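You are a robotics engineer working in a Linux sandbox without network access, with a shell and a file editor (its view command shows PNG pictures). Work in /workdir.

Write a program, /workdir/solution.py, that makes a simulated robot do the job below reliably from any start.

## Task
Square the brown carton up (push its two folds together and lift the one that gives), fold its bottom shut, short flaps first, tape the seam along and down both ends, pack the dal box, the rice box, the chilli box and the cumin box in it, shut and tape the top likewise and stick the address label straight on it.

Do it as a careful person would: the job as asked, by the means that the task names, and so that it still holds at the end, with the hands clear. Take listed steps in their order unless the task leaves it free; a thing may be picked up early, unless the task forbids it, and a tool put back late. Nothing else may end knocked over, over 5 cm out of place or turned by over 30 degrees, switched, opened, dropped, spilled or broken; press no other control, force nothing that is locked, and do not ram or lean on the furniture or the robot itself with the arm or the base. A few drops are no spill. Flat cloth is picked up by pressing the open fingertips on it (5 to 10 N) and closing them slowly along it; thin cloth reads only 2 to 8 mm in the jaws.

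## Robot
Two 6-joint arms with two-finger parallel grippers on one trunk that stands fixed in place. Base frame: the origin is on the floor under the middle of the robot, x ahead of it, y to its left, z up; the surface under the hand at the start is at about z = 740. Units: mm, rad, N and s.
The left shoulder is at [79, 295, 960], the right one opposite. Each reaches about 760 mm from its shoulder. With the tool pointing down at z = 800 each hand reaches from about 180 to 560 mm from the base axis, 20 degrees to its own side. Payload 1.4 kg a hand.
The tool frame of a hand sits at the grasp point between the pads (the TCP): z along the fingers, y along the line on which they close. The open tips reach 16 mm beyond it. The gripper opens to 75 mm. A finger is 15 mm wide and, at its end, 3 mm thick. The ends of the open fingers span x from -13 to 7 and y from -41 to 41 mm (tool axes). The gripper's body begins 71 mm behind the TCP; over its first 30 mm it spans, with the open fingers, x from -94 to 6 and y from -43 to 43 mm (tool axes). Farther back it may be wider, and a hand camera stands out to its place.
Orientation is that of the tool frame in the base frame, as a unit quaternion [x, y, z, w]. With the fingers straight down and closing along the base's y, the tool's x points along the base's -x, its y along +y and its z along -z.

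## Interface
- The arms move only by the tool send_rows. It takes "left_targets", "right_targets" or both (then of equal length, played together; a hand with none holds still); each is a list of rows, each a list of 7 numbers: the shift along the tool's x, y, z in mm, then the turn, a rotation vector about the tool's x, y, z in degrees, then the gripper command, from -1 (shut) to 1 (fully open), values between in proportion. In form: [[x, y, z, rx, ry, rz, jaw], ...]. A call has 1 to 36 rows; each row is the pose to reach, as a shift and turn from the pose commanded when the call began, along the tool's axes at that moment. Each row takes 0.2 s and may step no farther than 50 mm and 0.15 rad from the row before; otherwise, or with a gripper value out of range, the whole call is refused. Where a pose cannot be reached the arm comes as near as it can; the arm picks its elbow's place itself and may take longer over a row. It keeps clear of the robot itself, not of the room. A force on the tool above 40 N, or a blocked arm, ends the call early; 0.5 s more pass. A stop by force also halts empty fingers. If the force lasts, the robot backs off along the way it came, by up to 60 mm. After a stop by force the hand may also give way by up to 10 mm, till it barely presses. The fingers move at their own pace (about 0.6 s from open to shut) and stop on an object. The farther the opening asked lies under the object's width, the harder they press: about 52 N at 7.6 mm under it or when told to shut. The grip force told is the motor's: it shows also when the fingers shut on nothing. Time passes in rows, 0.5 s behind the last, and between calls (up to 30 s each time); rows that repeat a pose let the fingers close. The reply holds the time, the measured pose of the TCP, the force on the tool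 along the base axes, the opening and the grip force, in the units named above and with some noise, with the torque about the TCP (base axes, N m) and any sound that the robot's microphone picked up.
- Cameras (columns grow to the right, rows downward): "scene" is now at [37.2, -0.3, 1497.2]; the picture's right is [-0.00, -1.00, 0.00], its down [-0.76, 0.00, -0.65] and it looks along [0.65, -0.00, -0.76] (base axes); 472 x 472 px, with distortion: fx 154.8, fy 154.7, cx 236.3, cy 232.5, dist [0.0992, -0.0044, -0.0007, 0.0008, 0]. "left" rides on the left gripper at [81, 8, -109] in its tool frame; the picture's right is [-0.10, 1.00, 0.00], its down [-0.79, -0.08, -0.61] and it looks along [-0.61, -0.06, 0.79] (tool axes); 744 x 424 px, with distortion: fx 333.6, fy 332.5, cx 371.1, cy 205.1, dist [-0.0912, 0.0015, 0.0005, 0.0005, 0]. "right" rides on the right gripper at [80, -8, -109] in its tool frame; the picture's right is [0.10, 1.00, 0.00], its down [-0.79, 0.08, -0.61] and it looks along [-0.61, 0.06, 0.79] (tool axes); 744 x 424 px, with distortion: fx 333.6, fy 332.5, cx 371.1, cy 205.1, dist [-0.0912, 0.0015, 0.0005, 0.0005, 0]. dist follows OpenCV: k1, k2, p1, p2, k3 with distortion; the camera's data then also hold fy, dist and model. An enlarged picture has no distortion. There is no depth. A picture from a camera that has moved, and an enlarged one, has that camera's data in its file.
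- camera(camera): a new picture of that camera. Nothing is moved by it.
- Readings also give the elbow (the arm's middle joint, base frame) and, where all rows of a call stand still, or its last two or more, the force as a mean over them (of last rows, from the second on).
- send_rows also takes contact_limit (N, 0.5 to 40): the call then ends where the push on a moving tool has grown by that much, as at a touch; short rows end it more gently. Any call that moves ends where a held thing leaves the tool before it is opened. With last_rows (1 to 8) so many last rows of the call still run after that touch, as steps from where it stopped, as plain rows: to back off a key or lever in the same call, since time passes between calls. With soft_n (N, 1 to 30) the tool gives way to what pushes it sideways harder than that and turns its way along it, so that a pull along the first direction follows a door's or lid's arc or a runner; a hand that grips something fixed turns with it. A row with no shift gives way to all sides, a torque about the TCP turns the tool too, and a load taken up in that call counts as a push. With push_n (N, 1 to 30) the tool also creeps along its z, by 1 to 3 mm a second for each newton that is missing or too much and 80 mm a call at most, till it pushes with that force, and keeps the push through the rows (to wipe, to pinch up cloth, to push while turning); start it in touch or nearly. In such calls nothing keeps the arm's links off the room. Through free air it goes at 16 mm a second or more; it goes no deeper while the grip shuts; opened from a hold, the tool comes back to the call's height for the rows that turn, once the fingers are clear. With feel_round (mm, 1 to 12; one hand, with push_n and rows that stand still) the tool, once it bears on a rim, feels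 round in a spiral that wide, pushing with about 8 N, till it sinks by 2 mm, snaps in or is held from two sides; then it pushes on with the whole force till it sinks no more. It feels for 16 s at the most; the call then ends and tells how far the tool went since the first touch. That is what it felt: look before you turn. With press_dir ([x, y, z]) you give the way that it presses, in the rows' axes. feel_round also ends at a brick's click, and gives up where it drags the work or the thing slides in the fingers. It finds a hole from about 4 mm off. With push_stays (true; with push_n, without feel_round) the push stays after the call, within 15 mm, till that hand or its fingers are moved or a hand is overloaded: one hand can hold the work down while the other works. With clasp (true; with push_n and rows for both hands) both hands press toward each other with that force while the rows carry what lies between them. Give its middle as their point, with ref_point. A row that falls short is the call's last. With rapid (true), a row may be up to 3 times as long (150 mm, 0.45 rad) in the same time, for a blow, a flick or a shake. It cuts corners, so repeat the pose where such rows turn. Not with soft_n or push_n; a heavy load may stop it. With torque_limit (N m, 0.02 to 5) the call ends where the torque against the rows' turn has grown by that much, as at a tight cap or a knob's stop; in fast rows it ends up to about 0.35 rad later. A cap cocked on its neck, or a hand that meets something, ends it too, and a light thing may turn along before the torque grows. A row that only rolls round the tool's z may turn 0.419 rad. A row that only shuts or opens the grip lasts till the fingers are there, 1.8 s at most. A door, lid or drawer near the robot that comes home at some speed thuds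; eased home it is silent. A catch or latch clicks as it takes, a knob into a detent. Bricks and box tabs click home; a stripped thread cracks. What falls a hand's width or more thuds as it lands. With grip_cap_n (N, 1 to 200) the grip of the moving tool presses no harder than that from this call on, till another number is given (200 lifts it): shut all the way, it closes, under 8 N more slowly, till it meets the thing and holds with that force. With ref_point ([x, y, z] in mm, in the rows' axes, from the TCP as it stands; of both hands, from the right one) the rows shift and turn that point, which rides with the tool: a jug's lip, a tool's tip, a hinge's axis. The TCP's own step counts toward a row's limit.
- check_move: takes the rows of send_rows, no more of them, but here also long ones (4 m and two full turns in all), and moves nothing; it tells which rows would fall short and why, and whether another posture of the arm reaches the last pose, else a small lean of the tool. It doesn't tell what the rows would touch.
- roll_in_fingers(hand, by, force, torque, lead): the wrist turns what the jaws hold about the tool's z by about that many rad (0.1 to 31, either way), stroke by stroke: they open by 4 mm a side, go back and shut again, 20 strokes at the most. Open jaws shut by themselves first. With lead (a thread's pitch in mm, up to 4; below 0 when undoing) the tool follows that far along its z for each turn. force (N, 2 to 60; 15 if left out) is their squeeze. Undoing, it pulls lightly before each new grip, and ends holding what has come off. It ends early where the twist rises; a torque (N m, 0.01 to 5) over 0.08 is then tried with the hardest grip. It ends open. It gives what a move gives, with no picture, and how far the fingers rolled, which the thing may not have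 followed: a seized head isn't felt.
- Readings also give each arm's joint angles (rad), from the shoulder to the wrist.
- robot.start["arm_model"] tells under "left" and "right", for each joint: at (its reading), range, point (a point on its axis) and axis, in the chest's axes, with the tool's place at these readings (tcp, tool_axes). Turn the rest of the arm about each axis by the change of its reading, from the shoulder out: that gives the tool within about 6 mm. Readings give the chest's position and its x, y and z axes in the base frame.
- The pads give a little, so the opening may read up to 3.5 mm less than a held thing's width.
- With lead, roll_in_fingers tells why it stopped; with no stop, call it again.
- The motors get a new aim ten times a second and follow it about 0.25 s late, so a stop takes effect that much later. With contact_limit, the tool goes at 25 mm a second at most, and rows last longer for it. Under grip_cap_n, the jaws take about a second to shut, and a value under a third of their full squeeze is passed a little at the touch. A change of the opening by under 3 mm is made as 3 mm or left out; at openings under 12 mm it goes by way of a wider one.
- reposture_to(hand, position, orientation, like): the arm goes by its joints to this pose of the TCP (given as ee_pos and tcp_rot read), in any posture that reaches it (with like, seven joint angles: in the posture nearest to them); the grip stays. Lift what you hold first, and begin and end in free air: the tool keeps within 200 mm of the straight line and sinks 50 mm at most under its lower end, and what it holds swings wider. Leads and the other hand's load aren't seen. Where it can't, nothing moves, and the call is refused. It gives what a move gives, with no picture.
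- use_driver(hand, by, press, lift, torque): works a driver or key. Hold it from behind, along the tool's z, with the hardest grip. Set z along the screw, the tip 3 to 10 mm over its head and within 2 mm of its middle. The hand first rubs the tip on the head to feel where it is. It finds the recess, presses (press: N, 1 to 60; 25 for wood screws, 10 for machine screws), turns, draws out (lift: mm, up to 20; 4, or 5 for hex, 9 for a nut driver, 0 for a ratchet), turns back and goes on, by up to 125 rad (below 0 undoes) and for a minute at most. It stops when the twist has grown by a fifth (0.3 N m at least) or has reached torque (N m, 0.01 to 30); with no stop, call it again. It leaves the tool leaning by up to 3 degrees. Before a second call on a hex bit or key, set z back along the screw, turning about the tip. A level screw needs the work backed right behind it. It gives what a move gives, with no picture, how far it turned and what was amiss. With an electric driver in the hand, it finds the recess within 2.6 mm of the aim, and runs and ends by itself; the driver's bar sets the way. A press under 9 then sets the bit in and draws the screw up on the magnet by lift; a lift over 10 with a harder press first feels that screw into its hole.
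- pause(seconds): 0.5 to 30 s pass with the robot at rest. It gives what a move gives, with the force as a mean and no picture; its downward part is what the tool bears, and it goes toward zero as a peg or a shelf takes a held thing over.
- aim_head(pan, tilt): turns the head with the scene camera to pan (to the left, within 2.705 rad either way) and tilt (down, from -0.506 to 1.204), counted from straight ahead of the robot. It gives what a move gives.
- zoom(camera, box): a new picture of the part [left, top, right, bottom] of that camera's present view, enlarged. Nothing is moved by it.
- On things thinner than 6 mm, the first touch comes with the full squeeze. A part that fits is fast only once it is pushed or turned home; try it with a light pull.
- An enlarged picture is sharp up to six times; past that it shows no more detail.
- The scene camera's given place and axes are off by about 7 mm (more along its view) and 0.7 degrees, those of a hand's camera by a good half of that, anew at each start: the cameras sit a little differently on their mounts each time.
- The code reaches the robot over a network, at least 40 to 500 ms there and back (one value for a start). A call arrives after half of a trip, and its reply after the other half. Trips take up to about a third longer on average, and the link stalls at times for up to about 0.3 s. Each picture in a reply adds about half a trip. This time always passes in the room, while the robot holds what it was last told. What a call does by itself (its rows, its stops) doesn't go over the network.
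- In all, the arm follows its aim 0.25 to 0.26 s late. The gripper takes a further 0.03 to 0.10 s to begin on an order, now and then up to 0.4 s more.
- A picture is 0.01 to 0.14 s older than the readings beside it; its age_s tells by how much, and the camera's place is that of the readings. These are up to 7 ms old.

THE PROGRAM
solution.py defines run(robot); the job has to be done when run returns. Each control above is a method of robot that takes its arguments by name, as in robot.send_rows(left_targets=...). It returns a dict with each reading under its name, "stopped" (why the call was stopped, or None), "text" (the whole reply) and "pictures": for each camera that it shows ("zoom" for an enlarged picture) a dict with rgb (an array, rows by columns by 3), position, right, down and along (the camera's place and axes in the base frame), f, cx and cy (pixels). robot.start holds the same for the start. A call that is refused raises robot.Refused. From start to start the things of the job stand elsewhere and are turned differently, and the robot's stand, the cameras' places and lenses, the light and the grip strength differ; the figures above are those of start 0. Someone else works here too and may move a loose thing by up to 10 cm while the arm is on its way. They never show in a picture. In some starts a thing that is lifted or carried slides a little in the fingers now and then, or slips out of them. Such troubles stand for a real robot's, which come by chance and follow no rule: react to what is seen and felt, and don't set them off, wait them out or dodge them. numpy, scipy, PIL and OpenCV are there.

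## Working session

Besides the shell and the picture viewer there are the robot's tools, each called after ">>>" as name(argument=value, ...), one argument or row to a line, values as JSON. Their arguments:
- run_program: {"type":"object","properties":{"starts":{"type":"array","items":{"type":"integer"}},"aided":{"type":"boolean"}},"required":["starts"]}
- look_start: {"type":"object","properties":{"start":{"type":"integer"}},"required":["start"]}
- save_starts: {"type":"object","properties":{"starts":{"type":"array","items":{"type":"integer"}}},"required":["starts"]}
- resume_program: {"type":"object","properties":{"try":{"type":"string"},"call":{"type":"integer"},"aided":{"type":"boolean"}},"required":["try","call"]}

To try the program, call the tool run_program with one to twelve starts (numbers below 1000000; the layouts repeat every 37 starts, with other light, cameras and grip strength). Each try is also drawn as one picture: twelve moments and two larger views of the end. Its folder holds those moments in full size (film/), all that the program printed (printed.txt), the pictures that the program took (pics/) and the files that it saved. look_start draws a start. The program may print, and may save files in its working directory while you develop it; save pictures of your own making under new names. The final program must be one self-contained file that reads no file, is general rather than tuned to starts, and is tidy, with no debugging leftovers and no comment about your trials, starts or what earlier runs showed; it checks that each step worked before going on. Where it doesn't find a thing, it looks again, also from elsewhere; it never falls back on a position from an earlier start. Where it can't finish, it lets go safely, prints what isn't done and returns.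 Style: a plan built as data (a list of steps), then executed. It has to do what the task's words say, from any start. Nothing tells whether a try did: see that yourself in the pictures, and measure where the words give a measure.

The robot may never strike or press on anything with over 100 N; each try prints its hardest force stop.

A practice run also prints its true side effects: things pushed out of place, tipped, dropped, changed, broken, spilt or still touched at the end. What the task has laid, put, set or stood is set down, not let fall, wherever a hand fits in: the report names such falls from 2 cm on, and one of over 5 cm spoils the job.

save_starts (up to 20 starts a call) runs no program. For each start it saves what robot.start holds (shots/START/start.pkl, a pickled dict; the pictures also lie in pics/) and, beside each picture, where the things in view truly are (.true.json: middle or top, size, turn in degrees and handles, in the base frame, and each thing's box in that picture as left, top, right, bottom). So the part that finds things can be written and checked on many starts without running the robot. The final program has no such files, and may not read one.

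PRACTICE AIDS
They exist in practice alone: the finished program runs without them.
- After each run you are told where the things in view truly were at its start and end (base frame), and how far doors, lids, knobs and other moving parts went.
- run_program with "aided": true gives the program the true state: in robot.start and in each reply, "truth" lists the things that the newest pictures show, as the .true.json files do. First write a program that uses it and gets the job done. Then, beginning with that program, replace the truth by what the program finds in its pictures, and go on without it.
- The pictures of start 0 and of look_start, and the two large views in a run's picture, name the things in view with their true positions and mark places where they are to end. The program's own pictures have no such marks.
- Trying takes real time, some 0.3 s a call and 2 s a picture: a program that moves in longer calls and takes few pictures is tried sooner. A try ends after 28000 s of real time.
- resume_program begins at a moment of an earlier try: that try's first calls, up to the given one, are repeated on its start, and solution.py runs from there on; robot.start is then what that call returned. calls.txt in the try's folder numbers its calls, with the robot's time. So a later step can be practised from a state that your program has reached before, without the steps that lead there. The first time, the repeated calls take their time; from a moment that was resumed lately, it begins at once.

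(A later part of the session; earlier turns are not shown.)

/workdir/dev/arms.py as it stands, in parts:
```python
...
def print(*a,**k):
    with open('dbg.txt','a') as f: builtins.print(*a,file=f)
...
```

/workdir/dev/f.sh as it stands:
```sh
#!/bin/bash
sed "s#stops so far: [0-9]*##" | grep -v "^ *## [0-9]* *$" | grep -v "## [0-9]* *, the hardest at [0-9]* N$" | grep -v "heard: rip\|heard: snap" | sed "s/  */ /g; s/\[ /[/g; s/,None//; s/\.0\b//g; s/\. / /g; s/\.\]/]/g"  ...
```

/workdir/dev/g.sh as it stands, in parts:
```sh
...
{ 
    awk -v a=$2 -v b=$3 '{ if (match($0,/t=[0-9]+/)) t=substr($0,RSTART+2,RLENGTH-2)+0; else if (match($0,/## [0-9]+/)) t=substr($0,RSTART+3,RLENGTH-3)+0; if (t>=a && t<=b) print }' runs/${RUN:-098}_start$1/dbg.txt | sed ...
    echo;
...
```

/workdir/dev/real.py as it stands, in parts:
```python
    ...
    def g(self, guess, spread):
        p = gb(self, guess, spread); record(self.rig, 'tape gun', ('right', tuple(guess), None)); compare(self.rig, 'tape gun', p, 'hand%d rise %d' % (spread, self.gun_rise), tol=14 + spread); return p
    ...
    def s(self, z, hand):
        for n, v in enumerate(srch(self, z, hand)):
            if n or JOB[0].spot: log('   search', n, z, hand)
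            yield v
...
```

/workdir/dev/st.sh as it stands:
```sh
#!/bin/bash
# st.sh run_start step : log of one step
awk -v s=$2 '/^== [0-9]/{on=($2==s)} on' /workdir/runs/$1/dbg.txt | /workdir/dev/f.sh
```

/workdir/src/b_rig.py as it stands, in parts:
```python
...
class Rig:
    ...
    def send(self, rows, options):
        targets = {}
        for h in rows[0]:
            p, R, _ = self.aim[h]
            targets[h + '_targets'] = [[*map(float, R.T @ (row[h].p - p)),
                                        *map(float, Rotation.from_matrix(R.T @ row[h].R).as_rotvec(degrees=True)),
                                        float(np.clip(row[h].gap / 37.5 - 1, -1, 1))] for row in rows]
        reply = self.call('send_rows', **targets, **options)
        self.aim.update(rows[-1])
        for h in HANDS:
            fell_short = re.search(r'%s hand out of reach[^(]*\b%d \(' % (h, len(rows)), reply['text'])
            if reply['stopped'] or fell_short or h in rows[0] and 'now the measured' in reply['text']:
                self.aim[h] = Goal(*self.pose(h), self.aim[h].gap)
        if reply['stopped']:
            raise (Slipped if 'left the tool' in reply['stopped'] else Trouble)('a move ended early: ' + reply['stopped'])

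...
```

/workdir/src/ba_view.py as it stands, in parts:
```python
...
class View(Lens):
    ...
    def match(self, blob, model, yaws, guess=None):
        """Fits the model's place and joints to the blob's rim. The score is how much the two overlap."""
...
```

>>> run_program(
  starts=[45,57,60,62,37,38,39,40,42,43],
  aided=true,
)

```text
start 45: the program ran to its end; ended at 2242 s after 893 calls; force stops 0; side effects: none; picture: runs/105_start45/film.png
truly, at the start (base frame, mm): brown carton middle [429.0, -83.0, 742.0], turned -110.0 degrees; dal box middle [301.0, 288.0, 773.0], turned 130.0 degrees; brown carton inside top [387.0, -68.0, 828.0], turned -110.0 degrees; rice box middle [463.0, 294.0, 773.0], turned 166.0 degrees; chilli box middle [427.0, 196.0, 770.0], turned -178.0 degrees; cumin box middle [611.0, 290.0, 770.0], turned 94.0 degrees; address label middle [668.0, -422.0, 815.0], turned -106.0 degrees; brown carton front bottom flap middle [340.0, -51.0, 742.0], turned to 0.0 degrees (shut 90.0, open 0.0); brown carton left bottom flap middle [356.0, -20.0, 749.0], turned to 0.0 degrees (shut 90.0, open 0.0); brown carton back bottom flap middle [283.0, -211.0, 752.0], turned to 0.0 degrees (shut 90.0, open 0.0); brown carton right bottom flap middle [275.0, -246.0, 745.0], turned to -0.0 degrees (shut 90.0, open 0.0); brown carton left wall middle [441.0, -50.0, 749.0], turned to 2.0 degrees (shut 90.0, open 0.0); brown carton back wall middle [372.0, -243.0, 752.0], turned to 178.0 degrees (shut 90.0, open 0.0); brown carton front top flap middle [517.0, -115.0, 742.0], turned to 0.0 degrees (shut 90.0, open 0.0); brown carton left top flap middle [525.0, -80.0, 749.0], turned to 0.0 degrees (shut 90.0, open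 0.0); brown carton back top flap middle [460.0, -275.0, 752.0], turned to 0.0 degrees (shut 90.0, open 0.0)
truly, at the end (base frame, mm): cumin box middle [439.0, 100.0, 777.0], turned -88.0 degrees; address label middle [362.0, 18.0, 845.0], turned 3.0 degrees; red tape gun middle [412.0, -511.0, 769.0], turned 4.0 degrees
truly, parts that move: brown carton front bottom flap turns from 90 (shut) to 0 (open) degrees: 0 at the start, 0 to 90.4 on the way, 90 at the end; brown carton left bottom flap turns from 90 (shut) to 0 (open) degrees: 0 at the start, 0 to 149.8 on the way, 89.7 at the end; brown carton back bottom flap turns from 90 (shut) to 0 (open) degrees: 0 at the start, 0 to 90.4 on the way, 90 at the end; brown carton right bottom flap turns from 90 (shut) to 0 (open) degrees: -0 at the start, -0.2 to 154.2 on the way, 89.7 at the end; brown carton left wall turns from 90 (shut) to 0 (open) degrees: 2 at the start, 2 to 135 on the way, 88.7 at the end; brown carton back wall turns from 90 (shut) to 0 (open) degrees: 178 at the start, 45 to 178 on the way, 91.3 at the end; brown carton front top flap turns from 90 (shut) to 0 (open) degrees: 0 at the start, -1.5 to 90.3 on the way, 90.2 at the end; brown carton left top flap turns from 90 (shut) to 0 (open) degrees: 0 at the start, 0 to 110.7 on the way, 90 at the end

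start 57: the program ran to its end; ended at 968 s after 430 calls; force stops 0; side effects: none; picture: runs/105_start57/film.png
truly, at the start (base frame, mm): dal box middle [292.0, 272.0, 773.0], turned -93.0 degrees; brown carton inside top [385.0, 90.0, 828.0], turned -122.0 degrees; rice box middle [362.0, 409.0, 773.0], turned 165.0 degrees; chilli box middle [222.0, 157.0, 770.0], turned 97.0 degrees; cumin box middle [649.0, 225.0, 770.0], turned 166.0 degrees; address label middle [647.0, -373.0, 815.0], turned -84.0 degrees; brown carton left bottom flap middle [365.0, 144.0, 749.0], turned to 0.0 degrees (shut 90.0, open 0.0); brown carton back bottom flap middle [253.0, -28.0, 752.0], turned to 0.0 degrees (shut 90.0, open 0.0); brown carton back wall middle [332.0, -78.0, 752.0], turned to 178.0 degrees (shut 90.0, open 0.0); brown carton front bottom flap middle [343.0, 116.0, 742.0], turned to 0.0 degrees (shut 90.0, open 0.0); brown carton back top flap middle [412.0, -127.0, 752.0], turned to 0.0 degrees (shut 90.0, open 0.0); brown carton left wall middle [441.0, 96.0, 749.0], turned to 2.0 degrees (shut 90.0, open 0.0); brown carton front top flap middle [502.0, 17.0, 742.0], turned to 0.0 degrees (shut 90.0, open 0.0); brown carton left top flap middle [517.0, 49.0, 749.0], turned to 0.0 degrees (shut 90.0, open 0.0)
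truly, at the end (base frame, mm): brown carton middle [527.0, 37.0, 876.0], turned 90.0 degrees; dal box middle [503.0, 438.0, 773.0], turned -6.0 degrees; brown carton inside top [441.0, 36.0, 921.0], turned 90.0 degrees; rice box middle [363.0, 438.0, 773.0], turned 174.0 degrees; chilli box middle [222.0, 157.0, 770.0], turned 97.0 degrees; cumin box middle [649.0, 225.0, 770.0], turned 166.0 degrees; address label middle [647.0, -373.0, 815.0], turned -84.0 degrees
truly, parts that move: brown carton left bottom flap turns from 90 (shut) to 0 (open) degrees: 0 at the start, 0 to 154.3 on the way, 93.9 at the end; brown carton back bottom flap turns from 90 (shut) to 0 (open) degrees: 0 at the start, -1.3 to 90.5 on the way, 90.5 at the end; brown carton back wall turns from 90 (shut) to 0 (open) degrees: 178 at the start, 45 to 178 on the way, 90.2 at the end; brown carton front bottom flap turns from 90 (shut) to 0 (open) degrees: 0 at the start, -1 to 90.5 on the way, 90.2 at the end; brown carton back top flap turns from 90 (shut) to 0 (open) degrees: 0 at the start, -1.9 to 6.4 on the way, 1.5 at the end; brown carton left wall turns from 90 (shut) to 0 (open) degrees: 2 at the start, 2 to 135 on the way, 89.8 at the end; brown carton front top flap turns from 90 (shut) to 0 (open) degrees: 0 at the start, -1.4 to 8.4 on the way, -0.5 at the end; brown carton left top flap turns from 90 (shut) to 0 (open) degrees: 0 at the start, 0 to 0 on the way, 0 at the end

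start 60: the program ran to its end; ended at 1554 s after 663 calls; force stops 0; side effects: none; picture: runs/105_start60/film.png
truly, at the start (base frame, mm): brown carton middle [343.0, -65.0, 742.0], turned -84.0 degrees; dal box middle [634.0, 53.0, 773.0], turned -44.0 degrees; brown carton inside top [299.0, -70.0, 828.0], turned -84.0 degrees; rice box middle [358.0, 160.0, 773.0], turned -99.0 degrees; chilli box middle [465.0, 150.0, 770.0], turned -63.0 degrees; cumin box middle [657.0, 227.0, 770.0], turned -11.0 degrees; address label middle [642.0, -473.0, 815.0], turned -90.0 degrees; brown carton back bottom flap middle [269.0, -244.0, 752.0], turned to 0.0 degrees (shut 90.0, open 0.0); brown carton back wall middle [362.0, -234.0, 752.0], turned to 178.0 degrees (shut 90.0, open 0.0); brown carton front bottom flap middle [250.0, -75.0, 742.0], turned to 0.0 degrees (shut 90.0, open 0.0); brown carton left bottom flap middle [250.0, -40.0, 749.0], turned to 0.0 degrees (shut 90.0, open 0.0); brown carton left wall middle [339.0, -30.0, 749.0], turned to 2.0 degrees (shut 90.0, open 0.0); brown carton back top flap middle [455.0, -223.0, 752.0], turned to 0.0 degrees (shut 90.0, open 0.0); brown carton front top flap middle [437.0, -54.0, 742.0], turned to 0.0 degrees (shut 90.0, open 0.0); brown carton left top flap middle [429.0, -20.0, 749.0], turned to 0.0 degrees (shut 90.0, open 0.0)
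truly, at the end (base frame, mm): cumin box middle [494.0, 41.0, 777.0], turned 78.0 degrees; address label middle [401.0, -16.0, 845.0], turned -8.0 degrees; red tape gun middle [452.0, -513.0, 769.0], turned -8.0 degrees
truly, parts that move: brown carton back bottom flap turns from 90 (shut) to 0 (open) degrees: 0 at the start, -1.5 to 90.4 on the way, 90 at the end; brown carton back wall turns from 90 (shut) to 0 (open) degrees: 178 at the start, 45 to 178 on the way, 90.9 at the end; brown carton front bottom flap turns from 90 (shut) to 0 (open) degrees: 0 at the start, -1.5 to 90.4 on the way, 90 at the end; brown carton left bottom flap turns from 90 (shut) to 0 (open) degrees: 0 at the start, 0 to 150.7 on the way, 89.7 at the end; brown carton left wall turns from 90 (shut) to 0 (open) degrees: 2 at the start, 2 to 135 on the way, 89.1 at the end; brown carton back top flap turns from 90 (shut) to 0 (open) degrees: 0 at the start, -0.3 to 90.3 on the way, 90.2 at the end; brown carton front top flap turns from 90 (shut) to 0 (open) degrees: 0 at the start, -1.7 to 90.3 on the way, 90.2 at the end; brown carton left top flap turns from 90 (shut) to 0 (open) degrees: 0 at the start, -0.9 to 107.3 on the way, 89.9 at the end

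start 62: the program ran to its end; ended at 398 s after 200 calls; force stops 2, the hardest at 40 N; side effects: none; picture: runs/105_start62/film.png
truly, at the start (base frame, mm): dal box middle [375.0, 173.0, 773.0], turned -19.0 degrees; brown carton inside top [394.0, -48.0, 828.0], turned -81.0 degrees; rice box middle [448.0, 335.0, 773.0], turned 40.0 degrees; chilli box middle [571.0, 163.0, 770.0], turned 79.0 degrees; cumin box middle [575.0, 357.0, 770.0], turned -52.0 degrees; address label middle [759.0, -388.0, 815.0], turned -89.0 degrees; brown carton left bottom flap middle [344.0, -21.0, 749.0], turned to 0.0 degrees (shut 90.0, open 0.0); brown carton front bottom flap middle [346.0, -56.0, 742.0], turned to 0.0 degrees (shut 90.0, open 0.0); brown carton left wall middle [433.0, -6.0, 749.0], turned to 2.0 degrees (shut 90.0, open 0.0); brown carton back bottom flap middle [373.0, -223.0, 752.0], turned to 0.0 degrees (shut 90.0, open 0.0); brown carton back wall middle [465.0, -208.0, 752.0], turned to 178.0 degrees (shut 90.0, open 0.0); brown carton left top flap middle [521.0, 8.0, 749.0], turned to 0.0 degrees (shut 90.0, open 0.0); brown carton front top flap middle [531.0, -26.0, 742.0], turned to 0.0 degrees (shut 90.0, open 0.0); brown carton back top flap middle [558.0, -193.0, 752.0], turned to 0.0 degrees (shut 90.0, open 0.0)
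truly, at the end (base frame, mm): brown carton middle [425.0, 12.0, 876.0], turned -55.0 degrees; dal box middle [670.0, 204.0, 773.0], turned 90.0 degrees; brown carton inside top [497.0, 61.0, 921.0], turned -55.0 degrees; rice box middle [520.0, 418.0, 773.0], turned 1.0 degrees; chilli box middle [620.0, 335.0, 770.0], turned 91.0 degrees; cumin box middle [406.0, 421.0, 770.0], turned -180.0 degrees; address label middle [759.0, -388.0, 815.0], turned -89.0 degrees; red tape gun middle [378.0, -507.0, 769.0], turned -102.0 degrees
truly, parts that move: brown carton left bottom flap turns from 90 (shut) to 0 (open) degrees: 0 at the start, 0 to 0 on the way, 0 at the end; brown carton front bottom flap turns from 90 (shut) to 0 (open) degrees: 0 at the start, 0 to 0 on the way, 0 at the end; brown carton left wall turns from 90 (shut) to 0 (open) degrees: 2 at the start, 2 to 135 on the way, 66.5 at the end; brown carton back bottom flap turns from 90 (shut) to 0 (open) degrees: 0 at the start, 0 to 0 on the way, 0 at the end; brown carton back wall turns from 90 (shut) to 0 (open) degrees: 178 at the start, 45 to 178 on the way, 113.5 at the end; brown carton left top flap turns from 90 (shut) to 0 (open) degrees: 0 at the start, 0 to 0 on the way, 0 at the end; brown carton front top flap turns from 90 (shut) to 0 (open) degrees: 0 at the start, -0.4 to 0.2 on the way, -0.4 at the end; brown carton back top flap turns from 90 (shut) to 0 (open) degrees: 0 at the start, 0 to 0.1 on the way, 0.1 at the end

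start 37: the program ran to its end; ended at 1916 s after 703 calls; force stops 0; side effects: none; picture: runs/105_start37/film.png
truly, at the start (base frame, mm): dal box middle [422.0, 170.0, 773.0], turned 120.0 degrees; brown carton inside top [420.0, -44.0, 828.0], turned -83.0 degrees; rice box middle [521.0, 297.0, 773.0], turned 52.0 degrees; chilli box middle [383.0, 316.0, 770.0], turned 91.0 degrees; cumin box middle [666.0, 181.0, 770.0], turned -6.0 degrees; address label middle [777.0, -377.0, 815.0], turned -111.0 degrees; brown carton left bottom flap middle [371.0, -15.0, 749.0], turned to 0.0 degrees (shut 90.0, open 0.0); brown carton front bottom flap middle [371.0, -51.0, 742.0], turned to 0.0 degrees (shut 90.0, open 0.0); brown carton back bottom flap middle [393.0, -219.0, 752.0], turned to 0.0 degrees (shut 90.0, open 0.0); brown carton left wall middle [460.0, -4.0, 749.0], turned to 2.0 degrees (shut 90.0, open 0.0); brown carton back wall middle [486.0, -207.0, 752.0], turned to 178.0 degrees (shut 90.0, open 0.0); brown carton left top flap middle [549.0, 7.0, 749.0], turned to 0.0 degrees (shut 90.0, open 0.0); brown carton front top flap middle [557.0, -27.0, 742.0], turned to 0.0 degrees (shut 90.0, open 0.0); brown carton back top flap middle [579.0, -196.0, 752.0], turned to 0.0 degrees (shut 90.0, open 0.0)
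truly, at the end (base frame, mm): cumin box middle [470.0, 66.0, 777.0], turned 95.0 degrees; address label middle [386.0, 25.0, 845.0], turned 2.0 degrees; red tape gun middle [539.0, -501.0, 769.0], turned 6.0 degrees
truly, parts that move: brown carton left bottom flap turns from 90 (shut) to 0 (open) degrees: 0 at the start, 0 to 151.3 on the way, 89.7 at the end; brown carton front bottom flap turns from 90 (shut) to 0 (open) degrees: 0 at the start, 0 to 90.4 on the way, 90 at the end; brown carton back bottom flap turns from 90 (shut) to 0 (open) degrees: 0 at the start, 0 to 90.4 on the way, 90 at the end; brown carton left wall turns from 90 (shut) to 0 (open) degrees: 2 at the start, 2 to 135 on the way, 89.1 at the end; brown carton back wall turns from 90 (shut) to 0 (open) degrees: 178 at the start, 45 to 178 on the way, 90.9 at the end; brown carton left top flap turns from 90 (shut) to 0 (open) degrees: 0 at the start, 0 to 109.2 on the way, 89.9 at the end; brown carton front top flap turns from 90 (shut) to 0 (open) degrees: 0 at the start, -4.1 to 90.3 on the way, 90.2 at the end; brown carton back top flap turns from 90 (shut) to 0 (open) degrees: 0 at the start, -1.9 to 90.3 on the way, 90.2 at the end

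start 38: the program ran to its end; ended at 1493 s after 594 calls; force stops 2, the hardest at 43 N; side effects: none; picture: runs/105_start38/film.png
truly, at the start (base frame, mm): dal box middle [343.0, 328.0, 773.0], turned -91.0 degrees; brown carton inside top [468.0, -33.0, 828.0], turned -109.0 degrees; rice box middle [603.0, 177.0, 773.0], turned -172.0 degrees; chilli box middle [718.0, 269.0, 770.0], turned -42.0 degrees; cumin box middle [384.0, 216.0, 770.0], turned 122.0 degrees; address label middle [687.0, -345.0, 815.0], turned -90.0 degrees; brown carton back bottom flap middle [367.0, -178.0, 752.0], turned to 0.0 degrees (shut 90.0, open 0.0); brown carton front bottom flap middle [422.0, -17.0, 742.0], turned to 0.0 degrees (shut 90.0, open 0.0); brown carton left bottom flap middle [437.0, 15.0, 749.0], turned to 0.0 degrees (shut 90.0, open 0.0); brown carton right bottom flap middle [359.0, -213.0, 745.0], turned to -0.0 degrees (shut 90.0, open 0.0); brown carton back wall middle [455.0, -209.0, 752.0], turned to 178.0 degrees (shut 90.0, open 0.0); brown carton left wall middle [522.0, -15.0, 749.0], turned to 2.0 degrees (shut 90.0, open 0.0); brown carton back top flap middle [544.0, -239.0, 752.0], turned to 0.0 degrees (shut 90.0, open 0.0); brown carton front top flap middle [599.0, -78.0, 742.0], turned to 0.0 degrees (shut 90.0, open 0.0); brown carton left top flap middle [607.0, -44.0, 749.0], turned to 0.0 degrees (shut 90.0, open 0.0)
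truly, at the end (base frame, mm): brown carton middle [386.0, -62.0, 792.0], turned 77.0 degrees; dal box middle [507.0, -38.0, 780.0], turned -93.0 degrees; chilli box middle [509.0, -153.0, 777.0], turned -100.0 degrees; cumin box middle [419.0, -127.0, 777.0], turned -100.0 degrees; address label middle [687.0, -345.0, 815.0], turned -90.0 degrees; red tape gun middle [381.0, -516.0, 769.0], turned -104.0 degrees
truly, parts that move: brown carton back bottom flap turns from 90 (shut) to 0 (open) degrees: 0 at the start, 0 to 90.4 on the way, 90 at the end; brown carton front bottom flap turns from 90 (shut) to 0 (open) degrees: 0 at the start, 0 to 90.4 on the way, 90 at the end; brown carton left bottom flap turns from 90 (shut) to 0 (open) degrees: 0 at the start, 0 to 151.2 on the way, 89.7 at the end; brown carton right bottom flap turns from 90 (shut) to 0 (open) degrees: -0 at the start, -0 to 151.2 on the way, 89.7 at the end; brown carton back wall turns from 90 (shut) to 0 (open) degrees: 178 at the start, 45 to 178 on the way, 90.1 at the end; brown carton left wall turns from 90 (shut) to 0 (open) degrees: 2 at the start, 2 to 135 on the way, 89.9 at the end; brown carton back top flap turns from 90 (shut) to 0 (open) degrees: 0 at the start, -2.1 to 13.9 on the way, 0.5 at the end; brown carton front top flap turns from 90 (shut) to 0 (open) degrees: 0 at the start, -2.5 to 41.9 on the way, 20.2 at the end

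start 39: the program ran to its end; ended at 1560 s after 673 calls; force stops 0; side effects: none; picture: runs/105_start39/film.png
truly, at the start (base frame, mm): dal box middle [361.0, 283.0, 773.0], turned -167.0 degrees; brown carton inside top [430.0, 87.0, 828.0], turned -106.0 degrees; rice box middle [462.0, 479.0, 773.0], turned 159.0 degrees; chilli box middle [503.0, 288.0, 770.0], turned 29.0 degrees; cumin box middle [644.0, 369.0, 770.0], turned -101.0 degrees; address label middle [793.0, -231.0, 815.0], turned -127.0 degrees; brown carton back bottom flap middle [336.0, -63.0, 752.0], turned to 0.0 degrees (shut 90.0, open 0.0); brown carton right bottom flap middle [330.0, -98.0, 745.0], turned to -0.0 degrees (shut 90.0, open 0.0); brown carton back wall middle [426.0, -89.0, 752.0], turned to 178.0 degrees (shut 90.0, open 0.0); brown carton front bottom flap middle [383.0, 100.0, 742.0], turned to 0.0 degrees (shut 90.0, open 0.0); brown carton left bottom flap middle [396.0, 133.0, 749.0], turned to 0.0 degrees (shut 90.0, open 0.0); brown carton back top flap middle [516.0, -114.0, 752.0], turned to 0.0 degrees (shut 90.0, open 0.0); brown carton left wall middle [482.0, 108.0, 749.0], turned to 2.0 degrees (shut 90.0, open 0.0); brown carton front top flap middle [563.0, 49.0, 742.0], turned to 0.0 degrees (shut 90.0, open 0.0); brown carton left top flap middle [569.0, 84.0, 749.0], turned to 0.0 degrees (shut 90.0, open 0.0); red tape gun middle [500.0, -304.0, 769.0], turned 6.0 degrees
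truly, at the end (base frame, mm): brown carton middle [525.0, 41.0, 792.0], turned -88.0 degrees; cumin box middle [475.0, 109.0, 777.0], turned -88.0 degrees; address label middle [396.0, 40.0, 845.0], turned 3.0 degrees
truly, parts that move: brown carton back bottom flap turns from 90 (shut) to 0 (open) degrees: 0 at the start, -1.5 to 90.4 on the way, 90 at the end; brown carton right bottom flap turns from 90 (shut) to 0 (open) degrees: -0 at the start, -0 to 152.2 on the way, 89.7 at the end; brown carton back wall turns from 90 (shut) to 0 (open) degrees: 178 at the start, 45 to 178 on the way, 90.9 at the end; brown carton front bottom flap turns from 90 (shut) to 0 (open) degrees: 0 at the start, -1.5 to 90.5 on the way, 90 at the end; brown carton left bottom flap turns from 90 (shut) to 0 (open) degrees: 0 at the start, 0 to 152.8 on the way, 89.7 at the end; brown carton back top flap turns from 90 (shut) to 0 (open) degrees: 0 at the start, -0.3 to 90.3 on the way, 90.1 at the end; brown carton left wall turns from 90 (shut) to 0 (open) degrees: 2 at the start, 2 to 135 on the way, 89.1 at the end; brown carton front top flap turns from 90 (shut) to 0 (open) degrees: 0 at the start, -2 to 90.3 on the way, 90 at the end

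start 40: the program ran to its end; ended at 1571 s after 664 calls; force stops 1, the hardest at 40 N; side effects: none; picture: runs/105_start40/film.png
truly, at the start (base frame, mm): dal box middle [305.0, 189.0, 773.0], turned -86.0 degrees; brown carton inside top [407.0, -42.0, 828.0], turned -100.0 degrees; rice box middle [339.0, 346.0, 773.0], turned -19.0 degrees; chilli box middle [411.0, 143.0, 770.0], turned 146.0 degrees; cumin box middle [564.0, 138.0, 770.0], turned -87.0 degrees; address label middle [615.0, -417.0, 815.0], turned -117.0 degrees; brown carton back bottom flap middle [329.0, -201.0, 752.0], turned to 0.0 degrees (shut 90.0, open 0.0); brown carton front bottom flap middle [358.0, -34.0, 742.0], turned to 0.0 degrees (shut 90.0, open 0.0); brown carton left bottom flap middle [368.0, 0.0, 749.0], turned to 0.0 degrees (shut 90.0, open 0.0); brown carton back wall middle [422.0, -217.0, 752.0], turned to 178.0 degrees (shut 90.0, open 0.0); brown carton left wall middle [457.0, -15.0, 749.0], turned to 2.0 degrees (shut 90.0, open 0.0); brown carton back top flap middle [514.0, -233.0, 752.0], turned to 0.0 degrees (shut 90.0, open 0.0); brown carton front top flap middle [543.0, -66.0, 742.0], turned to 0.0 degrees (shut 90.0, open 0.0); brown carton left top flap middle [545.0, -31.0, 749.0], turned to 0.0 degrees (shut 90.0, open 0.0)
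truly, at the end (base frame, mm): cumin box middle [482.0, 95.0, 777.0], turned 90.0 degrees; address label middle [397.0, 30.0, 845.0], turned 1.0 degrees; red tape gun middle [395.0, -510.0, 769.0], turned 8.0 degrees
truly, parts that move: brown carton back bottom flap turns from 90 (shut) to 0 (open) degrees: 0 at the start, -1.5 to 90.4 on the way, 90 at the end; brown carton front bottom flap turns from 90 (shut) to 0 (open) degrees: 0 at the start, -1.5 to 90.4 on the way, 90 at the end; brown carton left bottom flap turns from 90 (shut) to 0 (open) degrees: 0 at the start, 0 to 151.3 on the way, 89.7 at the end; brown carton back wall turns from 90 (shut) to 0 (open) degrees: 178 at the start, 45 to 178 on the way, 91.2 at the end; brown carton left wall turns from 90 (shut) to 0 (open) degrees: 2 at the start, 2 to 135 on the way, 88.8 at the end; brown carton back top flap turns from 90 (shut) to 0 (open) degrees: 0 at the start, -1.9 to 90.3 on the way, 90.2 at the end; brown carton front top flap turns from 90 (shut) to 0 (open) degrees: 0 at the start, -2.7 to 90.3 on the way, 90.2 at the end; brown carton left top flap turns from 90 (shut) to 0 (open) degrees: 0 at the start, 0 to 108.9 on the way, 90 at the end

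start 42: the program ran to its end; ended at 1512 s after 551 calls; force stops 0; side effects: none; picture: runs/105_start42/film.png
truly, at the start (base frame, mm): dal box middle [279.0, 251.0, 773.0], turned -76.0 degrees; brown carton inside top [418.0, 26.0, 828.0], turned -99.0 degrees; rice box middle [393.0, 304.0, 773.0], turned -169.0 degrees; chilli box middle [511.0, 314.0, 770.0], turned 66.0 degrees; cumin box middle [621.0, 180.0, 770.0], turned -53.0 degrees; address label middle [637.0, -395.0, 815.0], turned -90.0 degrees; brown carton back bottom flap middle [342.0, -134.0, 752.0], turned to 0.0 degrees (shut 90.0, open 0.0); brown carton front bottom flap middle [370.0, 33.0, 742.0], turned to 0.0 degrees (shut 90.0, open 0.0); brown carton left bottom flap middle [379.0, 68.0, 749.0], turned to 0.0 degrees (shut 90.0, open 0.0); brown carton back wall middle [435.0, -149.0, 752.0], turned to 178.0 degrees (shut 90.0, open 0.0); brown carton left wall middle [468.0, 53.0, 749.0], turned to 2.0 degrees (shut 90.0, open 0.0); brown carton back top flap middle [528.0, -164.0, 752.0], turned to 0.0 degrees (shut 90.0, open 0.0); brown carton front top flap middle [555.0, 4.0, 742.0], turned to 0.0 degrees (shut 90.0, open 0.0); brown carton left top flap middle [557.0, 39.0, 749.0], turned to 0.0 degrees (shut 90.0, open 0.0)
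truly, at the end (base frame, mm): brown carton middle [400.0, 24.0, 792.0], turned 81.0 degrees; dal box middle [529.0, 54.0, 780.0], turned -99.0 degrees; chilli box middle [522.0, -66.0, 777.0], turned -99.0 degrees; cumin box middle [428.0, -47.0, 777.0], turned -102.0 degrees; address label middle [637.0, -395.0, 815.0], turned -90.0 degrees; red tape gun middle [350.0, -556.0, 769.0], turned -114.0 degrees
truly, parts that move: brown carton back bottom flap turns from 90 (shut) to 0 (open) degrees: 0 at the start, -1.5 to 90.4 on the way, 90 at the end; brown carton front bottom flap turns from 90 (shut) to 0 (open) degrees: 0 at the start, -1.5 to 90.4 on the way, 90 at the end; brown carton left bottom flap turns from 90 (shut) to 0 (open) degrees: 0 at the start, 0 to 150.3 on the way, 89.7 at the end; brown carton back wall turns from 90 (shut) to 0 (open) degrees: 178 at the start, 45 to 178 on the way, 90.1 at the end; brown carton left wall turns from 90 (shut) to 0 (open) degrees: 2 at the start, 2 to 135 on the way, 89.8 at the end; brown carton back top flap turns from 90 (shut) to 0 (open) degrees: 0 at the start, -2.2 to 90.3 on the way, 32.8 at the end; brown carton front top flap turns from 90 (shut) to 0 (open) degrees: 0 at the start, -0.7 to 47.6 on the way, 18.2 at the end; brown carton left top flap turns from 90 (shut) to 0 (open) degrees: 0 at the start, 0 to 110 on the way, 85.4 at the end

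start 43: the program ran to its end; ended at 1927 s after 773 calls; force stops 1, the hardest at 40 N; side effects: none; picture: runs/105_start43/film.png
truly, at the start (base frame, mm): dal box middle [335.0, 308.0, 773.0], turned -173.0 degrees; brown carton inside top [437.0, -35.0, 828.0], turned -90.0 degrees; rice box middle [403.0, 170.0, 773.0], turned -34.0 degrees; chilli box middle [552.0, 283.0, 770.0], turned -113.0 degrees; cumin box middle [654.0, 306.0, 770.0], turned 78.0 degrees; address label middle [687.0, -395.0, 815.0], turned -90.0 degrees; brown carton front bottom flap middle [388.0, -35.0, 742.0], turned to 0.0 degrees (shut 90.0, open 0.0); brown carton back bottom flap middle [388.0, -205.0, 752.0], turned to 0.0 degrees (shut 90.0, open 0.0); brown carton left bottom flap middle [392.0, 0.0, 749.0], turned to 0.0 degrees (shut 90.0, open 0.0); brown carton back wall middle [482.0, -205.0, 752.0], turned to 178.0 degrees (shut 90.0, open 0.0); brown carton left wall middle [482.0, 0.0, 749.0], turned to 2.0 degrees (shut 90.0, open 0.0); brown carton front top flap middle [576.0, -35.0, 742.0], turned to 0.0 degrees (shut 90.0, open 0.0); brown carton back top flap middle [576.0, -205.0, 752.0], turned to 0.0 degrees (shut 90.0, open 0.0); brown carton left top flap middle [572.0, 0.0, 749.0], turned to 0.0 degrees (shut 90.0, open 0.0)
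truly, at the end (base frame, mm): cumin box middle [491.0, 83.0, 777.0], turned 87.0 degrees; address label middle [406.0, 28.0, 846.0], turned -3.0 degrees; red tape gun middle [485.0, -512.0, 769.0], turned 12.0 degrees
truly, parts that move: brown carton front bottom flap turns from 90 (shut) to 0 (open) degrees: 0 at the start, 0 to 90.4 on the way, 90 at the end; brown carton back bottom flap turns from 90 (shut) to 0 (open) degrees: 0 at the start, 0 to 90.4 on the way, 90 at the end; brown carton left bottom flap turns from 90 (shut) to 0 (open) degrees: 0 at the start, 0 to 152.1 on the way, 89.7 at the end; brown carton back wall turns from 90 (shut) to 0 (open) degrees: 178 at the start, 45 to 178 on the way, 91.2 at the end; brown carton left wall turns from 90 (shut) to 0 (open) degrees: 2 at the start, 2 to 135 on the way, 88.8 at the end; brown carton front top flap turns from 90 (shut) to 0 (open) degrees: 0 at the start, -8.1 to 90.3 on the way, 90.2 at the end; brown carton back top flap turns from 90 (shut) to 0 (open) degrees: 0 at the start, -1.4 to 90.3 on the way, 90.3 at the end; brown carton left top flap turns from 90 (shut) to 0 (open) degrees: 0 at the start, 0 to 110.5 on the way, 90 at the end
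```

```bash
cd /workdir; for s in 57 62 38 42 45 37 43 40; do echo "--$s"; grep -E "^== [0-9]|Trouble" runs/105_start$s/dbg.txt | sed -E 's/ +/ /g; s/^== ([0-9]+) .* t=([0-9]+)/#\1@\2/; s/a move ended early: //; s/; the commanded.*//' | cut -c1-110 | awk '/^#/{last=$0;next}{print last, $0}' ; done
```

```text
--57
#10@532 >> Trouble: could not take the tape gun
#10@532 >> Trouble: could not take the tape gun
#10@532 >> Trouble: could not take the tape gun
--62
#5@277 >> Trouble: stopped in row 32 (right hand): the arm was blocked
#5@277 >> Trouble: stopped in row 2 (right hand): the force on the tool passed its limit at 40 N (the readings are fr
#5@277 >> Trouble: stopped in row 2 (right hand): the force on the tool passed its limit at 40 N (the readings are fr
--38
#18@1193 >> Trouble: stopped in row 20 (left hand): the force on the tool passed its limit at 43 N (the readings are fr
#18@1193 >> Trouble: stopped in row 28 (left hand): the force on the tool passed its limit at 41 N (the readings are fr
#18@1193 >> Trouble: the hand has dragged the carton along
--42
#19@1236 >> Trouble: stopped in row 6 (left hand): the held thing left the tool
#19@1236 >> Trouble: the long flaps are not down
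#19@1236 >> Trouble: the long flaps are not down
--45
--37
--43
#18@1033 >> Trouble: the carton has turned under the hand
#18@1033 >> Trouble: stopped in row 35 (left hand): the force on the tool passed its limit at 40 N (the readings are fr
--40
#18@960 >> Trouble: stopped in row 20 (left hand): the force on the tool passed its limit at 40 N (the readings are fr
```

```bash
cd /workdir && cat > dev/s2.sh <<'E'
#!/bin/bash
# s2.sh run_start step [maxchars]: compact log
W=${W:-200} /workdir/dev/st.sh $1 $2 | grep -v "^ *!! re\|^ *feel\|?eye tape" | sed -E 's/ F\[[^]]*\] g[0-9]+//g; s/ tip//g; s/; the commanded.*//; s/\(the readings.*//; s/,748\]/]/; s/a move ended early: //; s/approached as far as the arm can//; s/STOP pic [0-9]+ //' | grep -v "^ *## [0-9]* stopped" | tr '\n' ';' | cut -c1-${3:-2600}; echo
E
chmod +x dev/s2.sh; for s in 38 40 43; do dev/s2.sh 105_start$s 17 700; dev/s2.sh 105_start$s 18 1700; echo; done
```

```text
== 17 fold the short flaps of the top call 485 t=1136;span 170 t=1150 l[416 125 895] e[10 6 9] | r[427 -44 896] e[10 -4 12] i:([443,40],94) ltf:32.9 rtf:40.1;short t=1166 l[419 99 836] e[14 -11 21] | r[429 -23 834] e[14 10 21] i:([443,41],94) ltf:96.7 rtf:106.5;between t=1178 l[419 99 836] e[14 -11 21] | r[462 51 862] e[4 3 12] i:([443,41],94) ltf:71.2 rtf:106.6;slid t=1181 l[419 99 836] e[14 -11 21] | r[459 109 856] e[5 -5 5] i:([443,41],94) ltf:79.2 rtf:106.6;bridge t=1188 l[418 99 836] e[14 -11 20] | r[452 112 818] e[51 48 103] i:([443,41],94) ltf:99.7 rtf:106.9;

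== 18 fold the long flaps of the top call 497 t=1193;near 10 t=1202 l[362 73 904] e[-21 -11 -18] | r[451 112 817] e[65 48 104] i:([443,41],94) ltf:100.3 rtf:106.8 ftf:11.9;near 40 t=1208 l[386 74 891] e[-17 -21 5] | r[451 112 818] e[68 48 104] i:([444,41],94) ltf:100.3 rtf:106.8 ftf:41.9;drawn t=1218 l[395 75 898] e[-6 -11 5] | r[475 -103 947] e[1 0 -3] i:([462,30],87) ltf:87.2 rtf:80.7 ftf:24;goal {'l': [368, 109, 797], 'r': [556, 58, 889]} t=1233 l[416 54 891] e[0 0 0] | r[595 48 892] e[0 0 0] i:([483,21],91) lw:87.8 rtf:83.3 ftf:30.3;>> Trouble: stopped in row 20 (left hand): the force on the tool passed its limit at 43 N ;clasped t=1268 l[482 141 816] e[11 21 1] | r[478 -100 816] e[7 -19 1] i:([481,17],89) lw:87.8 rtf:79.8 ftf:21.8;rolled t=1271 l[443 161 816] e[10 16 -7] | r[457 -82 816] e[11 -20 -7] i:([451,36],93) lw:87.8 rtf:79.3 ftf:21.8;down t=1272 l[443 161 815] e[10 16 6] | r[457 -82 816] e[11 -20 7] i:([451,36],93) lw:87.8 rtf:79 ftf:21.8;long t=1306 l[365 53 839] e[6 -50 52] | r[563 79 891] e[20 -12 3] i:([458,45],94) rtf:79.6 ftf:24.7;far t=1324 l[360 25 817] e[-15 -3 -11] | r[552 24 917] e[96 7 145] i:([456,48],83) ltf:79.3 rtf:79.3 ftf:13.1 btf:13.2;goal {'l': [413, 157, 763]} t=1340 l[457 93 918] e[0 0 0] | r[556 29 923] e[0 0 0] i:([487,63],68) ltf:81.1 rtf:81.1 ftf:16.1;>> Trouble: stopped in row 28 (left hand): the force on the tool passed its limit at 41 N ; moved carton [455 47 83] [486 63 68];lag [15 5 -9] t=1377 l[405 155 791] e[2 32 -20] | r[458 -86 805] e[7 -36 -16] i:([467,42],98) ltf:81 rtf:80.9 ftf:15.6;lag [-0 2 -8] t=1378 l[423 158 787] e[-4 34 -18] | r[470 -84 810] e[13 -37 -15] i:([467,42],98) ltf:80.9 rtf:80.8 ftf:15.6;lag [-2 2 -5] t=13


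== 17 fold the short flaps of the top call 398 t=905;span 169 t=918 l[449 101 897] e[11 7 12] | r[451 -68 898] e[8 -5 14] i:([468,17],92) ltf:35.2 rtf:38.5;short t=934 l[449 76 836] e[13 -11 22] | r[451 -45 833] e[10 12 21] i:([468,17],92) ltf:108.9 rtf:106.4;between t=946 l[450 76 836] e[13 -11 22] | r[490 25 860] e[2 2 10] i:([468,17],92) ltf:78 rtf:106.5;slid t=949 l[450 76 836] e[13 -11 22] | r[488 85 855] e[2 -3 4] i:([468,17],92) ltf:82.7 rtf:106.5;bridge t=956 l[449 76 835] e[13 -11 22] | r[482 87 822] e[50 45 107] i:([468,17],92) ltf:101.7 rtf:106.9;

== 18 fold the long flaps of the top call 410 t=960;near 10 t=968 l[391 49 904] e[-24 -13 -18] | r[480 87 820] e[64 44 107] i:([468,17],92) ltf:102.3 rtf:106.9 ftf:13.7;near 40 t=974 l[414 49 891] e[-20 -24 6] | r[480 87 820] e[67 44 107] i:([468,17],92) ltf:102.6 rtf:106.8 ftf:43.8;drawn t=984 l[428 56 897] e[-4 -7 5] | r[497 -132 947] e[-1 0 -3] i:([489,0],82) ltf:86.6 rtf:81.4 ftf:24.3;goal {'l': [406, 82, 791], 'r': [590, 18, 889]} t=998 l[477 38 865] e[0 0 0] | r[607 11 891] e[0 0 0] i:([511,-7],82) ftf:80.1;>> Trouble: stopped in row 20 (left hand): the force on the tool passed its limit at 40 N ;clasped t=1031 l[532 116 816] e[16 29 1] | r[498 -120 818] e[3 -16 2] i:([511,-7],82) lw:87.7 rtf:87.5 ftf:43.2;rolled t=1035 l[445 146 815] e[8 15 -8] | r[458 -94 819] e[14 -18 -5] i:([449,19],93) lw:87.7 rtf:87.4 ftf:43.1;down t=1036 l[446 146 814] e[8 15 6] | r[457 -94 818] e[14 -18 9] i:([449,19],93) lw:87.7 rtf:87.4 ftf:43.1;long t=1070 l[418 59 852] e[53 -31 66] | r[541 71 888] e[-2 -3 0] i:([442,30],95);far t=1088 l[354 -7 827] e[-5 -2 -2] | r[471 24 854] e[30 27 74] i:([445,31],96) ftf:41.3;held t=1102 l[443 86 849] e[74 -36 91] | r[485 20 854] e[43 24 74] i:([441,29],94);shut t=1109 l[443 86 849] e[75 -36 91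] i:([441,29],94);


== 17 fold the short flaps of the top call 419 t=977;span 173 t=991 l[440 112 897] e[12 9 11] | r[440 -61 898] e[9 -5 13] i:([460,25],91) ltf:34.6 rtf:44.3;short t=1007 l[442 79 843] e[16 -16 28] | r[442 -38 836] e[12 11 23] i:([460,25],91) ltf:106 rtf:106.5;between t=1019 l[442 79 843] e[16 -16 28] | r[479 33 861] e[2 3 11] i:([460,25],91) ltf:77.1 rtf:106.5;slid t=1022 l[442 79 843] e[16 -16 28] | r[477 92 857] e[2 -4 6] i:([460,25],91) ltf:81.3 rtf:106.6;bridge t=1029 l[442 79 843] e[16 -16 28] | r[473 95 821] e[52 46 107] i:([460,25],91) ltf:101.5 rtf:106.9;

== 18 fold the long flaps of the top call 431 t=1033;near 10 t=1042 l[404 74 918] e[-2 3 -6] | r[468 88 821] e[63 38 108] i:([476,15],109) ltf:100.5 rtf:106.9;>> Trouble: the carton has turned under the hand;lag [14 -3 10] t=1080 l[453 149 809] e[6 28 -11] | r[415 -89 794] e[3 -35 -20] i:([420,30],85) ltf:63.3 rtf:63.9;lag [1 -3 7] t=1081 l[460 148 811] e[8 30 -13] | r[434 -90 791] e[-1 -36 -18] i:([420,30],85) ltf:63.3 rtf:63.9;lag [-2 -2 5] t=1083 l[457 148 815] e[11 32 -12] | r[442 -91 786] e[-2 -38 -19] i:([420,30],85) ltf:63.3 rtf:63.9; moved carton [449 27 91] [418 30 87];shoved t=1109 l[375 62 822] e[-9 6 -9] i:([462,18],78) ltf:63.2 rtf:63.9;lag [7 -2 -6] t=1134 l[395 140 798] e[-5 26 -18] | r[489 -82 816] e[22 -37 -7] i:([502,44],104) ltf:63.2 rtf:63.9;lag [5 -2 -5] t=1135 l[398 142 795] e[-13 28 -19] | r[489 -83 816] e[20 -32 -8] i:([502,44],104) ltf:63.2 rtf:63.9 ftf:-2.5;lag [1 -2 -2] t=1136 l[408 143 791] e[-13 31 -20] | r[489 -84 818] e[19 -28 -9] i:([502,43],104) ltf:63.2 rtf:63.9; moved carton [449 27 107] [501 43 104];lag [12 3 -5] t=1161 l[385 134 798] e[-10 26 -22] | r[487 -85 803] e[28 -34 -9] i:([496,42],106) ltf:63.2 rtf:63.9;lag [6 1 -2] t=1163 l[396 138 798] e[-14 26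 -19] | r[487 -85 804] e[22 -34 -11] i:([496,42],106) ltf:63.2 rtf:63.9;lag [1 -0 -0] t=1164 l[405 141 795] e[-13 27 -20] | r[488 -85 804] e[19 -34 -11] i:([496,42],106) ltf:63.2 rtf:63.9; moved carton [449 27 110] [496 43 107];lag [17 0 10] t=1194 l[451 147 807] e[8 34 -16] | r[412 -92 791] e[1 -30 -18] i:([469,26],88) ltf:63.1 rtf:63.8;lag [0 0 6] t=1196 l[458 147 812] e[8 33 -15] | r[438 -92 786] e[0 -34 -17] i:([469,26],88) ltf:63.1 rtf:63.8;lag [-1 0 3] t=1197 l[453 147 814] e[8 34
```

```bash
cd /workdir && cat > dev/top.py <<'E'
import re,sys,glob
for d in sorted(sum((glob.glob('runs/%s_start*'%r) for r in sys.argv[1:]),[])):
    out=[];on=False
    for l in open(d+'/dbg.txt'):
        if l.startswith('== '): on=l.startswith(('== 17','== 18'))
        m=on and re.match(r'(bridge|near \d+|drawn|back|long|far|shut) t=.*i:\(\[(-?\d+),(-?\d+),\d+\],(-?\d+)',l)
        if m:
            x,y,a=map(int,m.groups()[1:]); g=lambda k:(re.search(k+r':(-?[\d.]+)',l) or [0,'.'])[1].split('.')[0] or '.'
            if m[1]=='bridge': x0,y0,a0=x,y,a; out.append('|'); continue
            if m[1]=='near 10' and abs(a-a0)<2: continue
            out.append('%s(%d,%d,%d %s)'%(m[1].replace('near ','n')[:3],x-x0,y-y0,(a-a0+90)%180-90,'/'.join(g(k) for k in (('ltf','rtf','ftf') if m[1]=='drawn' else ('ftf',)))))
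        if on and 'Trouble' in l: out.append('T')
    if out: print(d[5:].replace('_start',':'),' '.join(out)[:190])
E
python3 dev/top.py 104 105; dev/s2.sh 105_start42 18 1500;  dev/s2.sh 105_start42 19 2000
```

```text
104:21 | n40(0,0,0 39) dra(8,-9,-3 87/83/31) lon(19,5,3 .) far(17,5,2 67) shu(17,5,2 .)
104:23 | n40(0,0,0 .) dra(0,0,0 64/64/.) lon(-15,17,3 3) far(-53,-32,4 -69) T lon(-38,52,-6 -38) T T T
104:26 | n40(0,0,0 44) dra(10,-9,-5 87/83/32) lon(10,-5,-4 .) far(13,-5,-3 71) shu(11,-6,-4 .)
104:29 | n40(0,0,0 36) dra(3,-8,-2 87/83/31) lon(-1,0,-1 .) far(-2,1,-2 77) shu(-2,1,-2 .)
104:33 | n40(1,0,0 38) dra(5,-5,-2 86/85/34) lon(0,6,-3 .) far(2,7,-1 43) shu(-3,6,-4 .)
104:35 | n40(0,0,0 35) dra(1,-2,0 86/84/33) lon(-4,1,0 .) far(-5,2,-1 39) T lon(18,3,3 .) far(22,4,2 53) shu(22,4,2 .)
105:37 | n40(0,0,0 43) dra(12,-5,-4 86/84/31) lon(18,-2,-5 .) far(26,0,-2 43) shu(20,-1,-4 .)
105:38 | n40(1,0,0 41) dra(19,-11,-7 87/80/24) T lon(15,4,0 24) far(13,7,-11 13) T | n40(0,-1,0 39) dra(3,-108,-12 82/82/20) T
105:39 | n40(0,0,0 37) dra(0,0,0 87/85/37) lon(1,5,2 .) far(5,7,4 45) shu(2,5,3 .)
105:40 | n40(0,0,0 43) dra(21,-17,-10 86/81/24) T lon(-26,13,3 .) far(-23,14,4 41) shu(-27,12,2 .)
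105:42 | n40(0,0,0 36) dra(16,-13,-8 86/79/20) lon(39,-5,-2 24) far(43,-11,-4 11) shu(69,0,-17 47)
105:43 | n10(16,-10,18 .) T | n40(0,0,0 44) dra(25,-20,-10 86/80/23) T lon(-24,7,-2 .) far(-20,8,-1 40) shu(-25,7,-4 .)
105:45 | n40(0,0,0 36) dra(1,0,0 ./83/35) lon(0,9,5 .) far(3,9,6 48) shu(3,9,6 .)
105:60 | n40(0,0,0 33) dra(0,-1,0 86/84/32) lon(-3,8,0 .) far(-1,9,1 43) shu(-5,8,0 .)
== 18 fold the long flaps of the top call 437 t=1119;near 10 t=1128 l[376 73 910] e[-18 -8 -16] | r[461 100 821] e[71 49 108] i:([447,30],87) ltf:98.9 rtf:106.9 ftf:9.1;near 40 t=1135 l[403 71 898] e[-11 -16 9] | r[461 100 820] e[74 49 108] i:([447,30],87) ltf:98.7 rtf:106.9 ftf:36.2;drawn t=1146 l[409 73 900] e[-2 -6 5] | r[462 -115 948] e[1 0 -3] i:([463,17],79) ltf:86.7 rtf:79.3 ftf:20.7;long t=1164 l[394 65 818] e[9 -25 32] | r[582 37 891] e[17 -12 3] i:([486,25],85) ltf:87.3 rtf:80.7 ftf:24.5 btf:4.6;far t=1184 l[401 5 830] e[-3 -1 1] | r[581 -6 923] e[99 5 152] i:([490,19],83) ltf:78.1 rtf:78.1 ftf:11.6 btf:11.7;held t=1201 l[489 70 896] e[48 -45 147] | r[587 -8 922] e[104 4 151] i:([516,30],70) ltf:79.7 rtf:79.8 ftf:14.6 btf:13.9;held t=1214 l[494 69 894] e[51 -46 146] | r[579 -5 920] e[96 7 149] i:([516,30],70) ltf:82.2 rtf:82.3 ftf:19.7 btf:18.9;held t=1228 l[495 73 859] e[51 -41 112] | r[526 11 847] e[45 22 78] i:([516,30],70) ftf:47.6;shut t=1234 l[494 73 859] e[51 -41 112] i:([516,30],70) ltf:87.2 rtf:87.2 ftf:47.6 btf:49;

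== 19 tape one end and half the seam of the top call 467 t=1236;>> Trouble: stopped in row 6 (left hand): the held thing left the tool;lag [15 -3 -8] t=1274 l[414 149 786] e[8 36 -26] | r[451 -95 808] e[5 -36 -21] i:([471,29],94) ltf:87.2 rtf:87.2 ftf:21.7 btf:48.7;lag [2 -2 -6] t=1276 l[432 148 782] e[3 40 -26] | r[459 -97 813] e[6 -33 -19] i:([471,28],94) ltf:87.2 rtf:87.2 ftf:21.6 btf:48.7;lag [-3 -0 -4] t=1277 l[442 147 779] e[4 43 -26] | r[459 -98 817] e[9 -33 -17] i:([471,26],94) ltf:87.2 rtf:87.2 ftf:21.3 btf:48.7;far t=1318 l[380 -39 814] e[2 3 -15] | r[474 -25 825] e[11 17 43] i:([475,25],96) ltf:107.6 rtf:87.3 ftf:14.1 btf:50.4;held t=1333 l[455 85 825] e[61 -32 74] | r[484 -28 821] e[21 14 40] i:([503,18],83) ltf:110 rtf:106.8 ftf:15.9 btf:50.2;held t=1346 l[456 85 826] e[58 -32 76] | r[485 -29 821] e[21 13 40] i:([504,18],82) ltf:109.9 rtf:106.8 ftf:16 btf:49.9;held t=1360 l[456 84 826] e[54 -34 77] | r[485 -29 821] e[21 13 40] i:([504,17],82) ltf:109.9 rtf:106.9 ftf:16 btf:49.6;>> Trouble: the long flaps are not down; moved carton [475 26 96] [497 6 81];clasped t=1400 l[517 124 810] e[17 24 -5] | r[476 -114 816] e[3 -20 -2] i:([497,6],80) ltf:85.4 rtf:85.6 ftf:18.8 btf:32.8;rolled t=1404 l[449 147 810] e[11 16 -13] | r[459 -95 818] e[15 -19 -5] i:([455,28],93) ltf:85.6 rtf:85.8 ftf:18.8 btf:34;down t=1406 l[449 147 809] e[12 16 0] | r[458 -95 817] e[15 -19 8] i:([455,28],93) ltf:85.7 rtf:85.8 ftf:18.8 btf:34.3;far t=1446 l[372 -33 816] e[3 3 -13] | r[463 -23 826] e[11 18 44] i:([462,29],96) ltf:107.2 rtf:87.4 ftf:14.8 btf:50.6;held t=1462 l[442 90 825] e[59 -31 71] | r[474 -27 822] e[21 15 41] i:([490,23],83) ltf:109.3 rtf:106.8 ftf:16.7 btf:50.3;held t=1475 l[443 89 826] e[55 -32 72] | r[474 -27 822] e[21 14 41] i:([491,23],83) ltf:109.3 rtf:106.8 ftf:16.6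 btf:50;held t=1488 l[444 88 826] e[52 -33 74] | r[474 -27 822] e[22 15 41] i:([491,22],82) ltf:109.3 rtf:106.9 ftf:16.5 btf:49.8;>> Trouble: the long flaps are not down;== GAVE UP;
```

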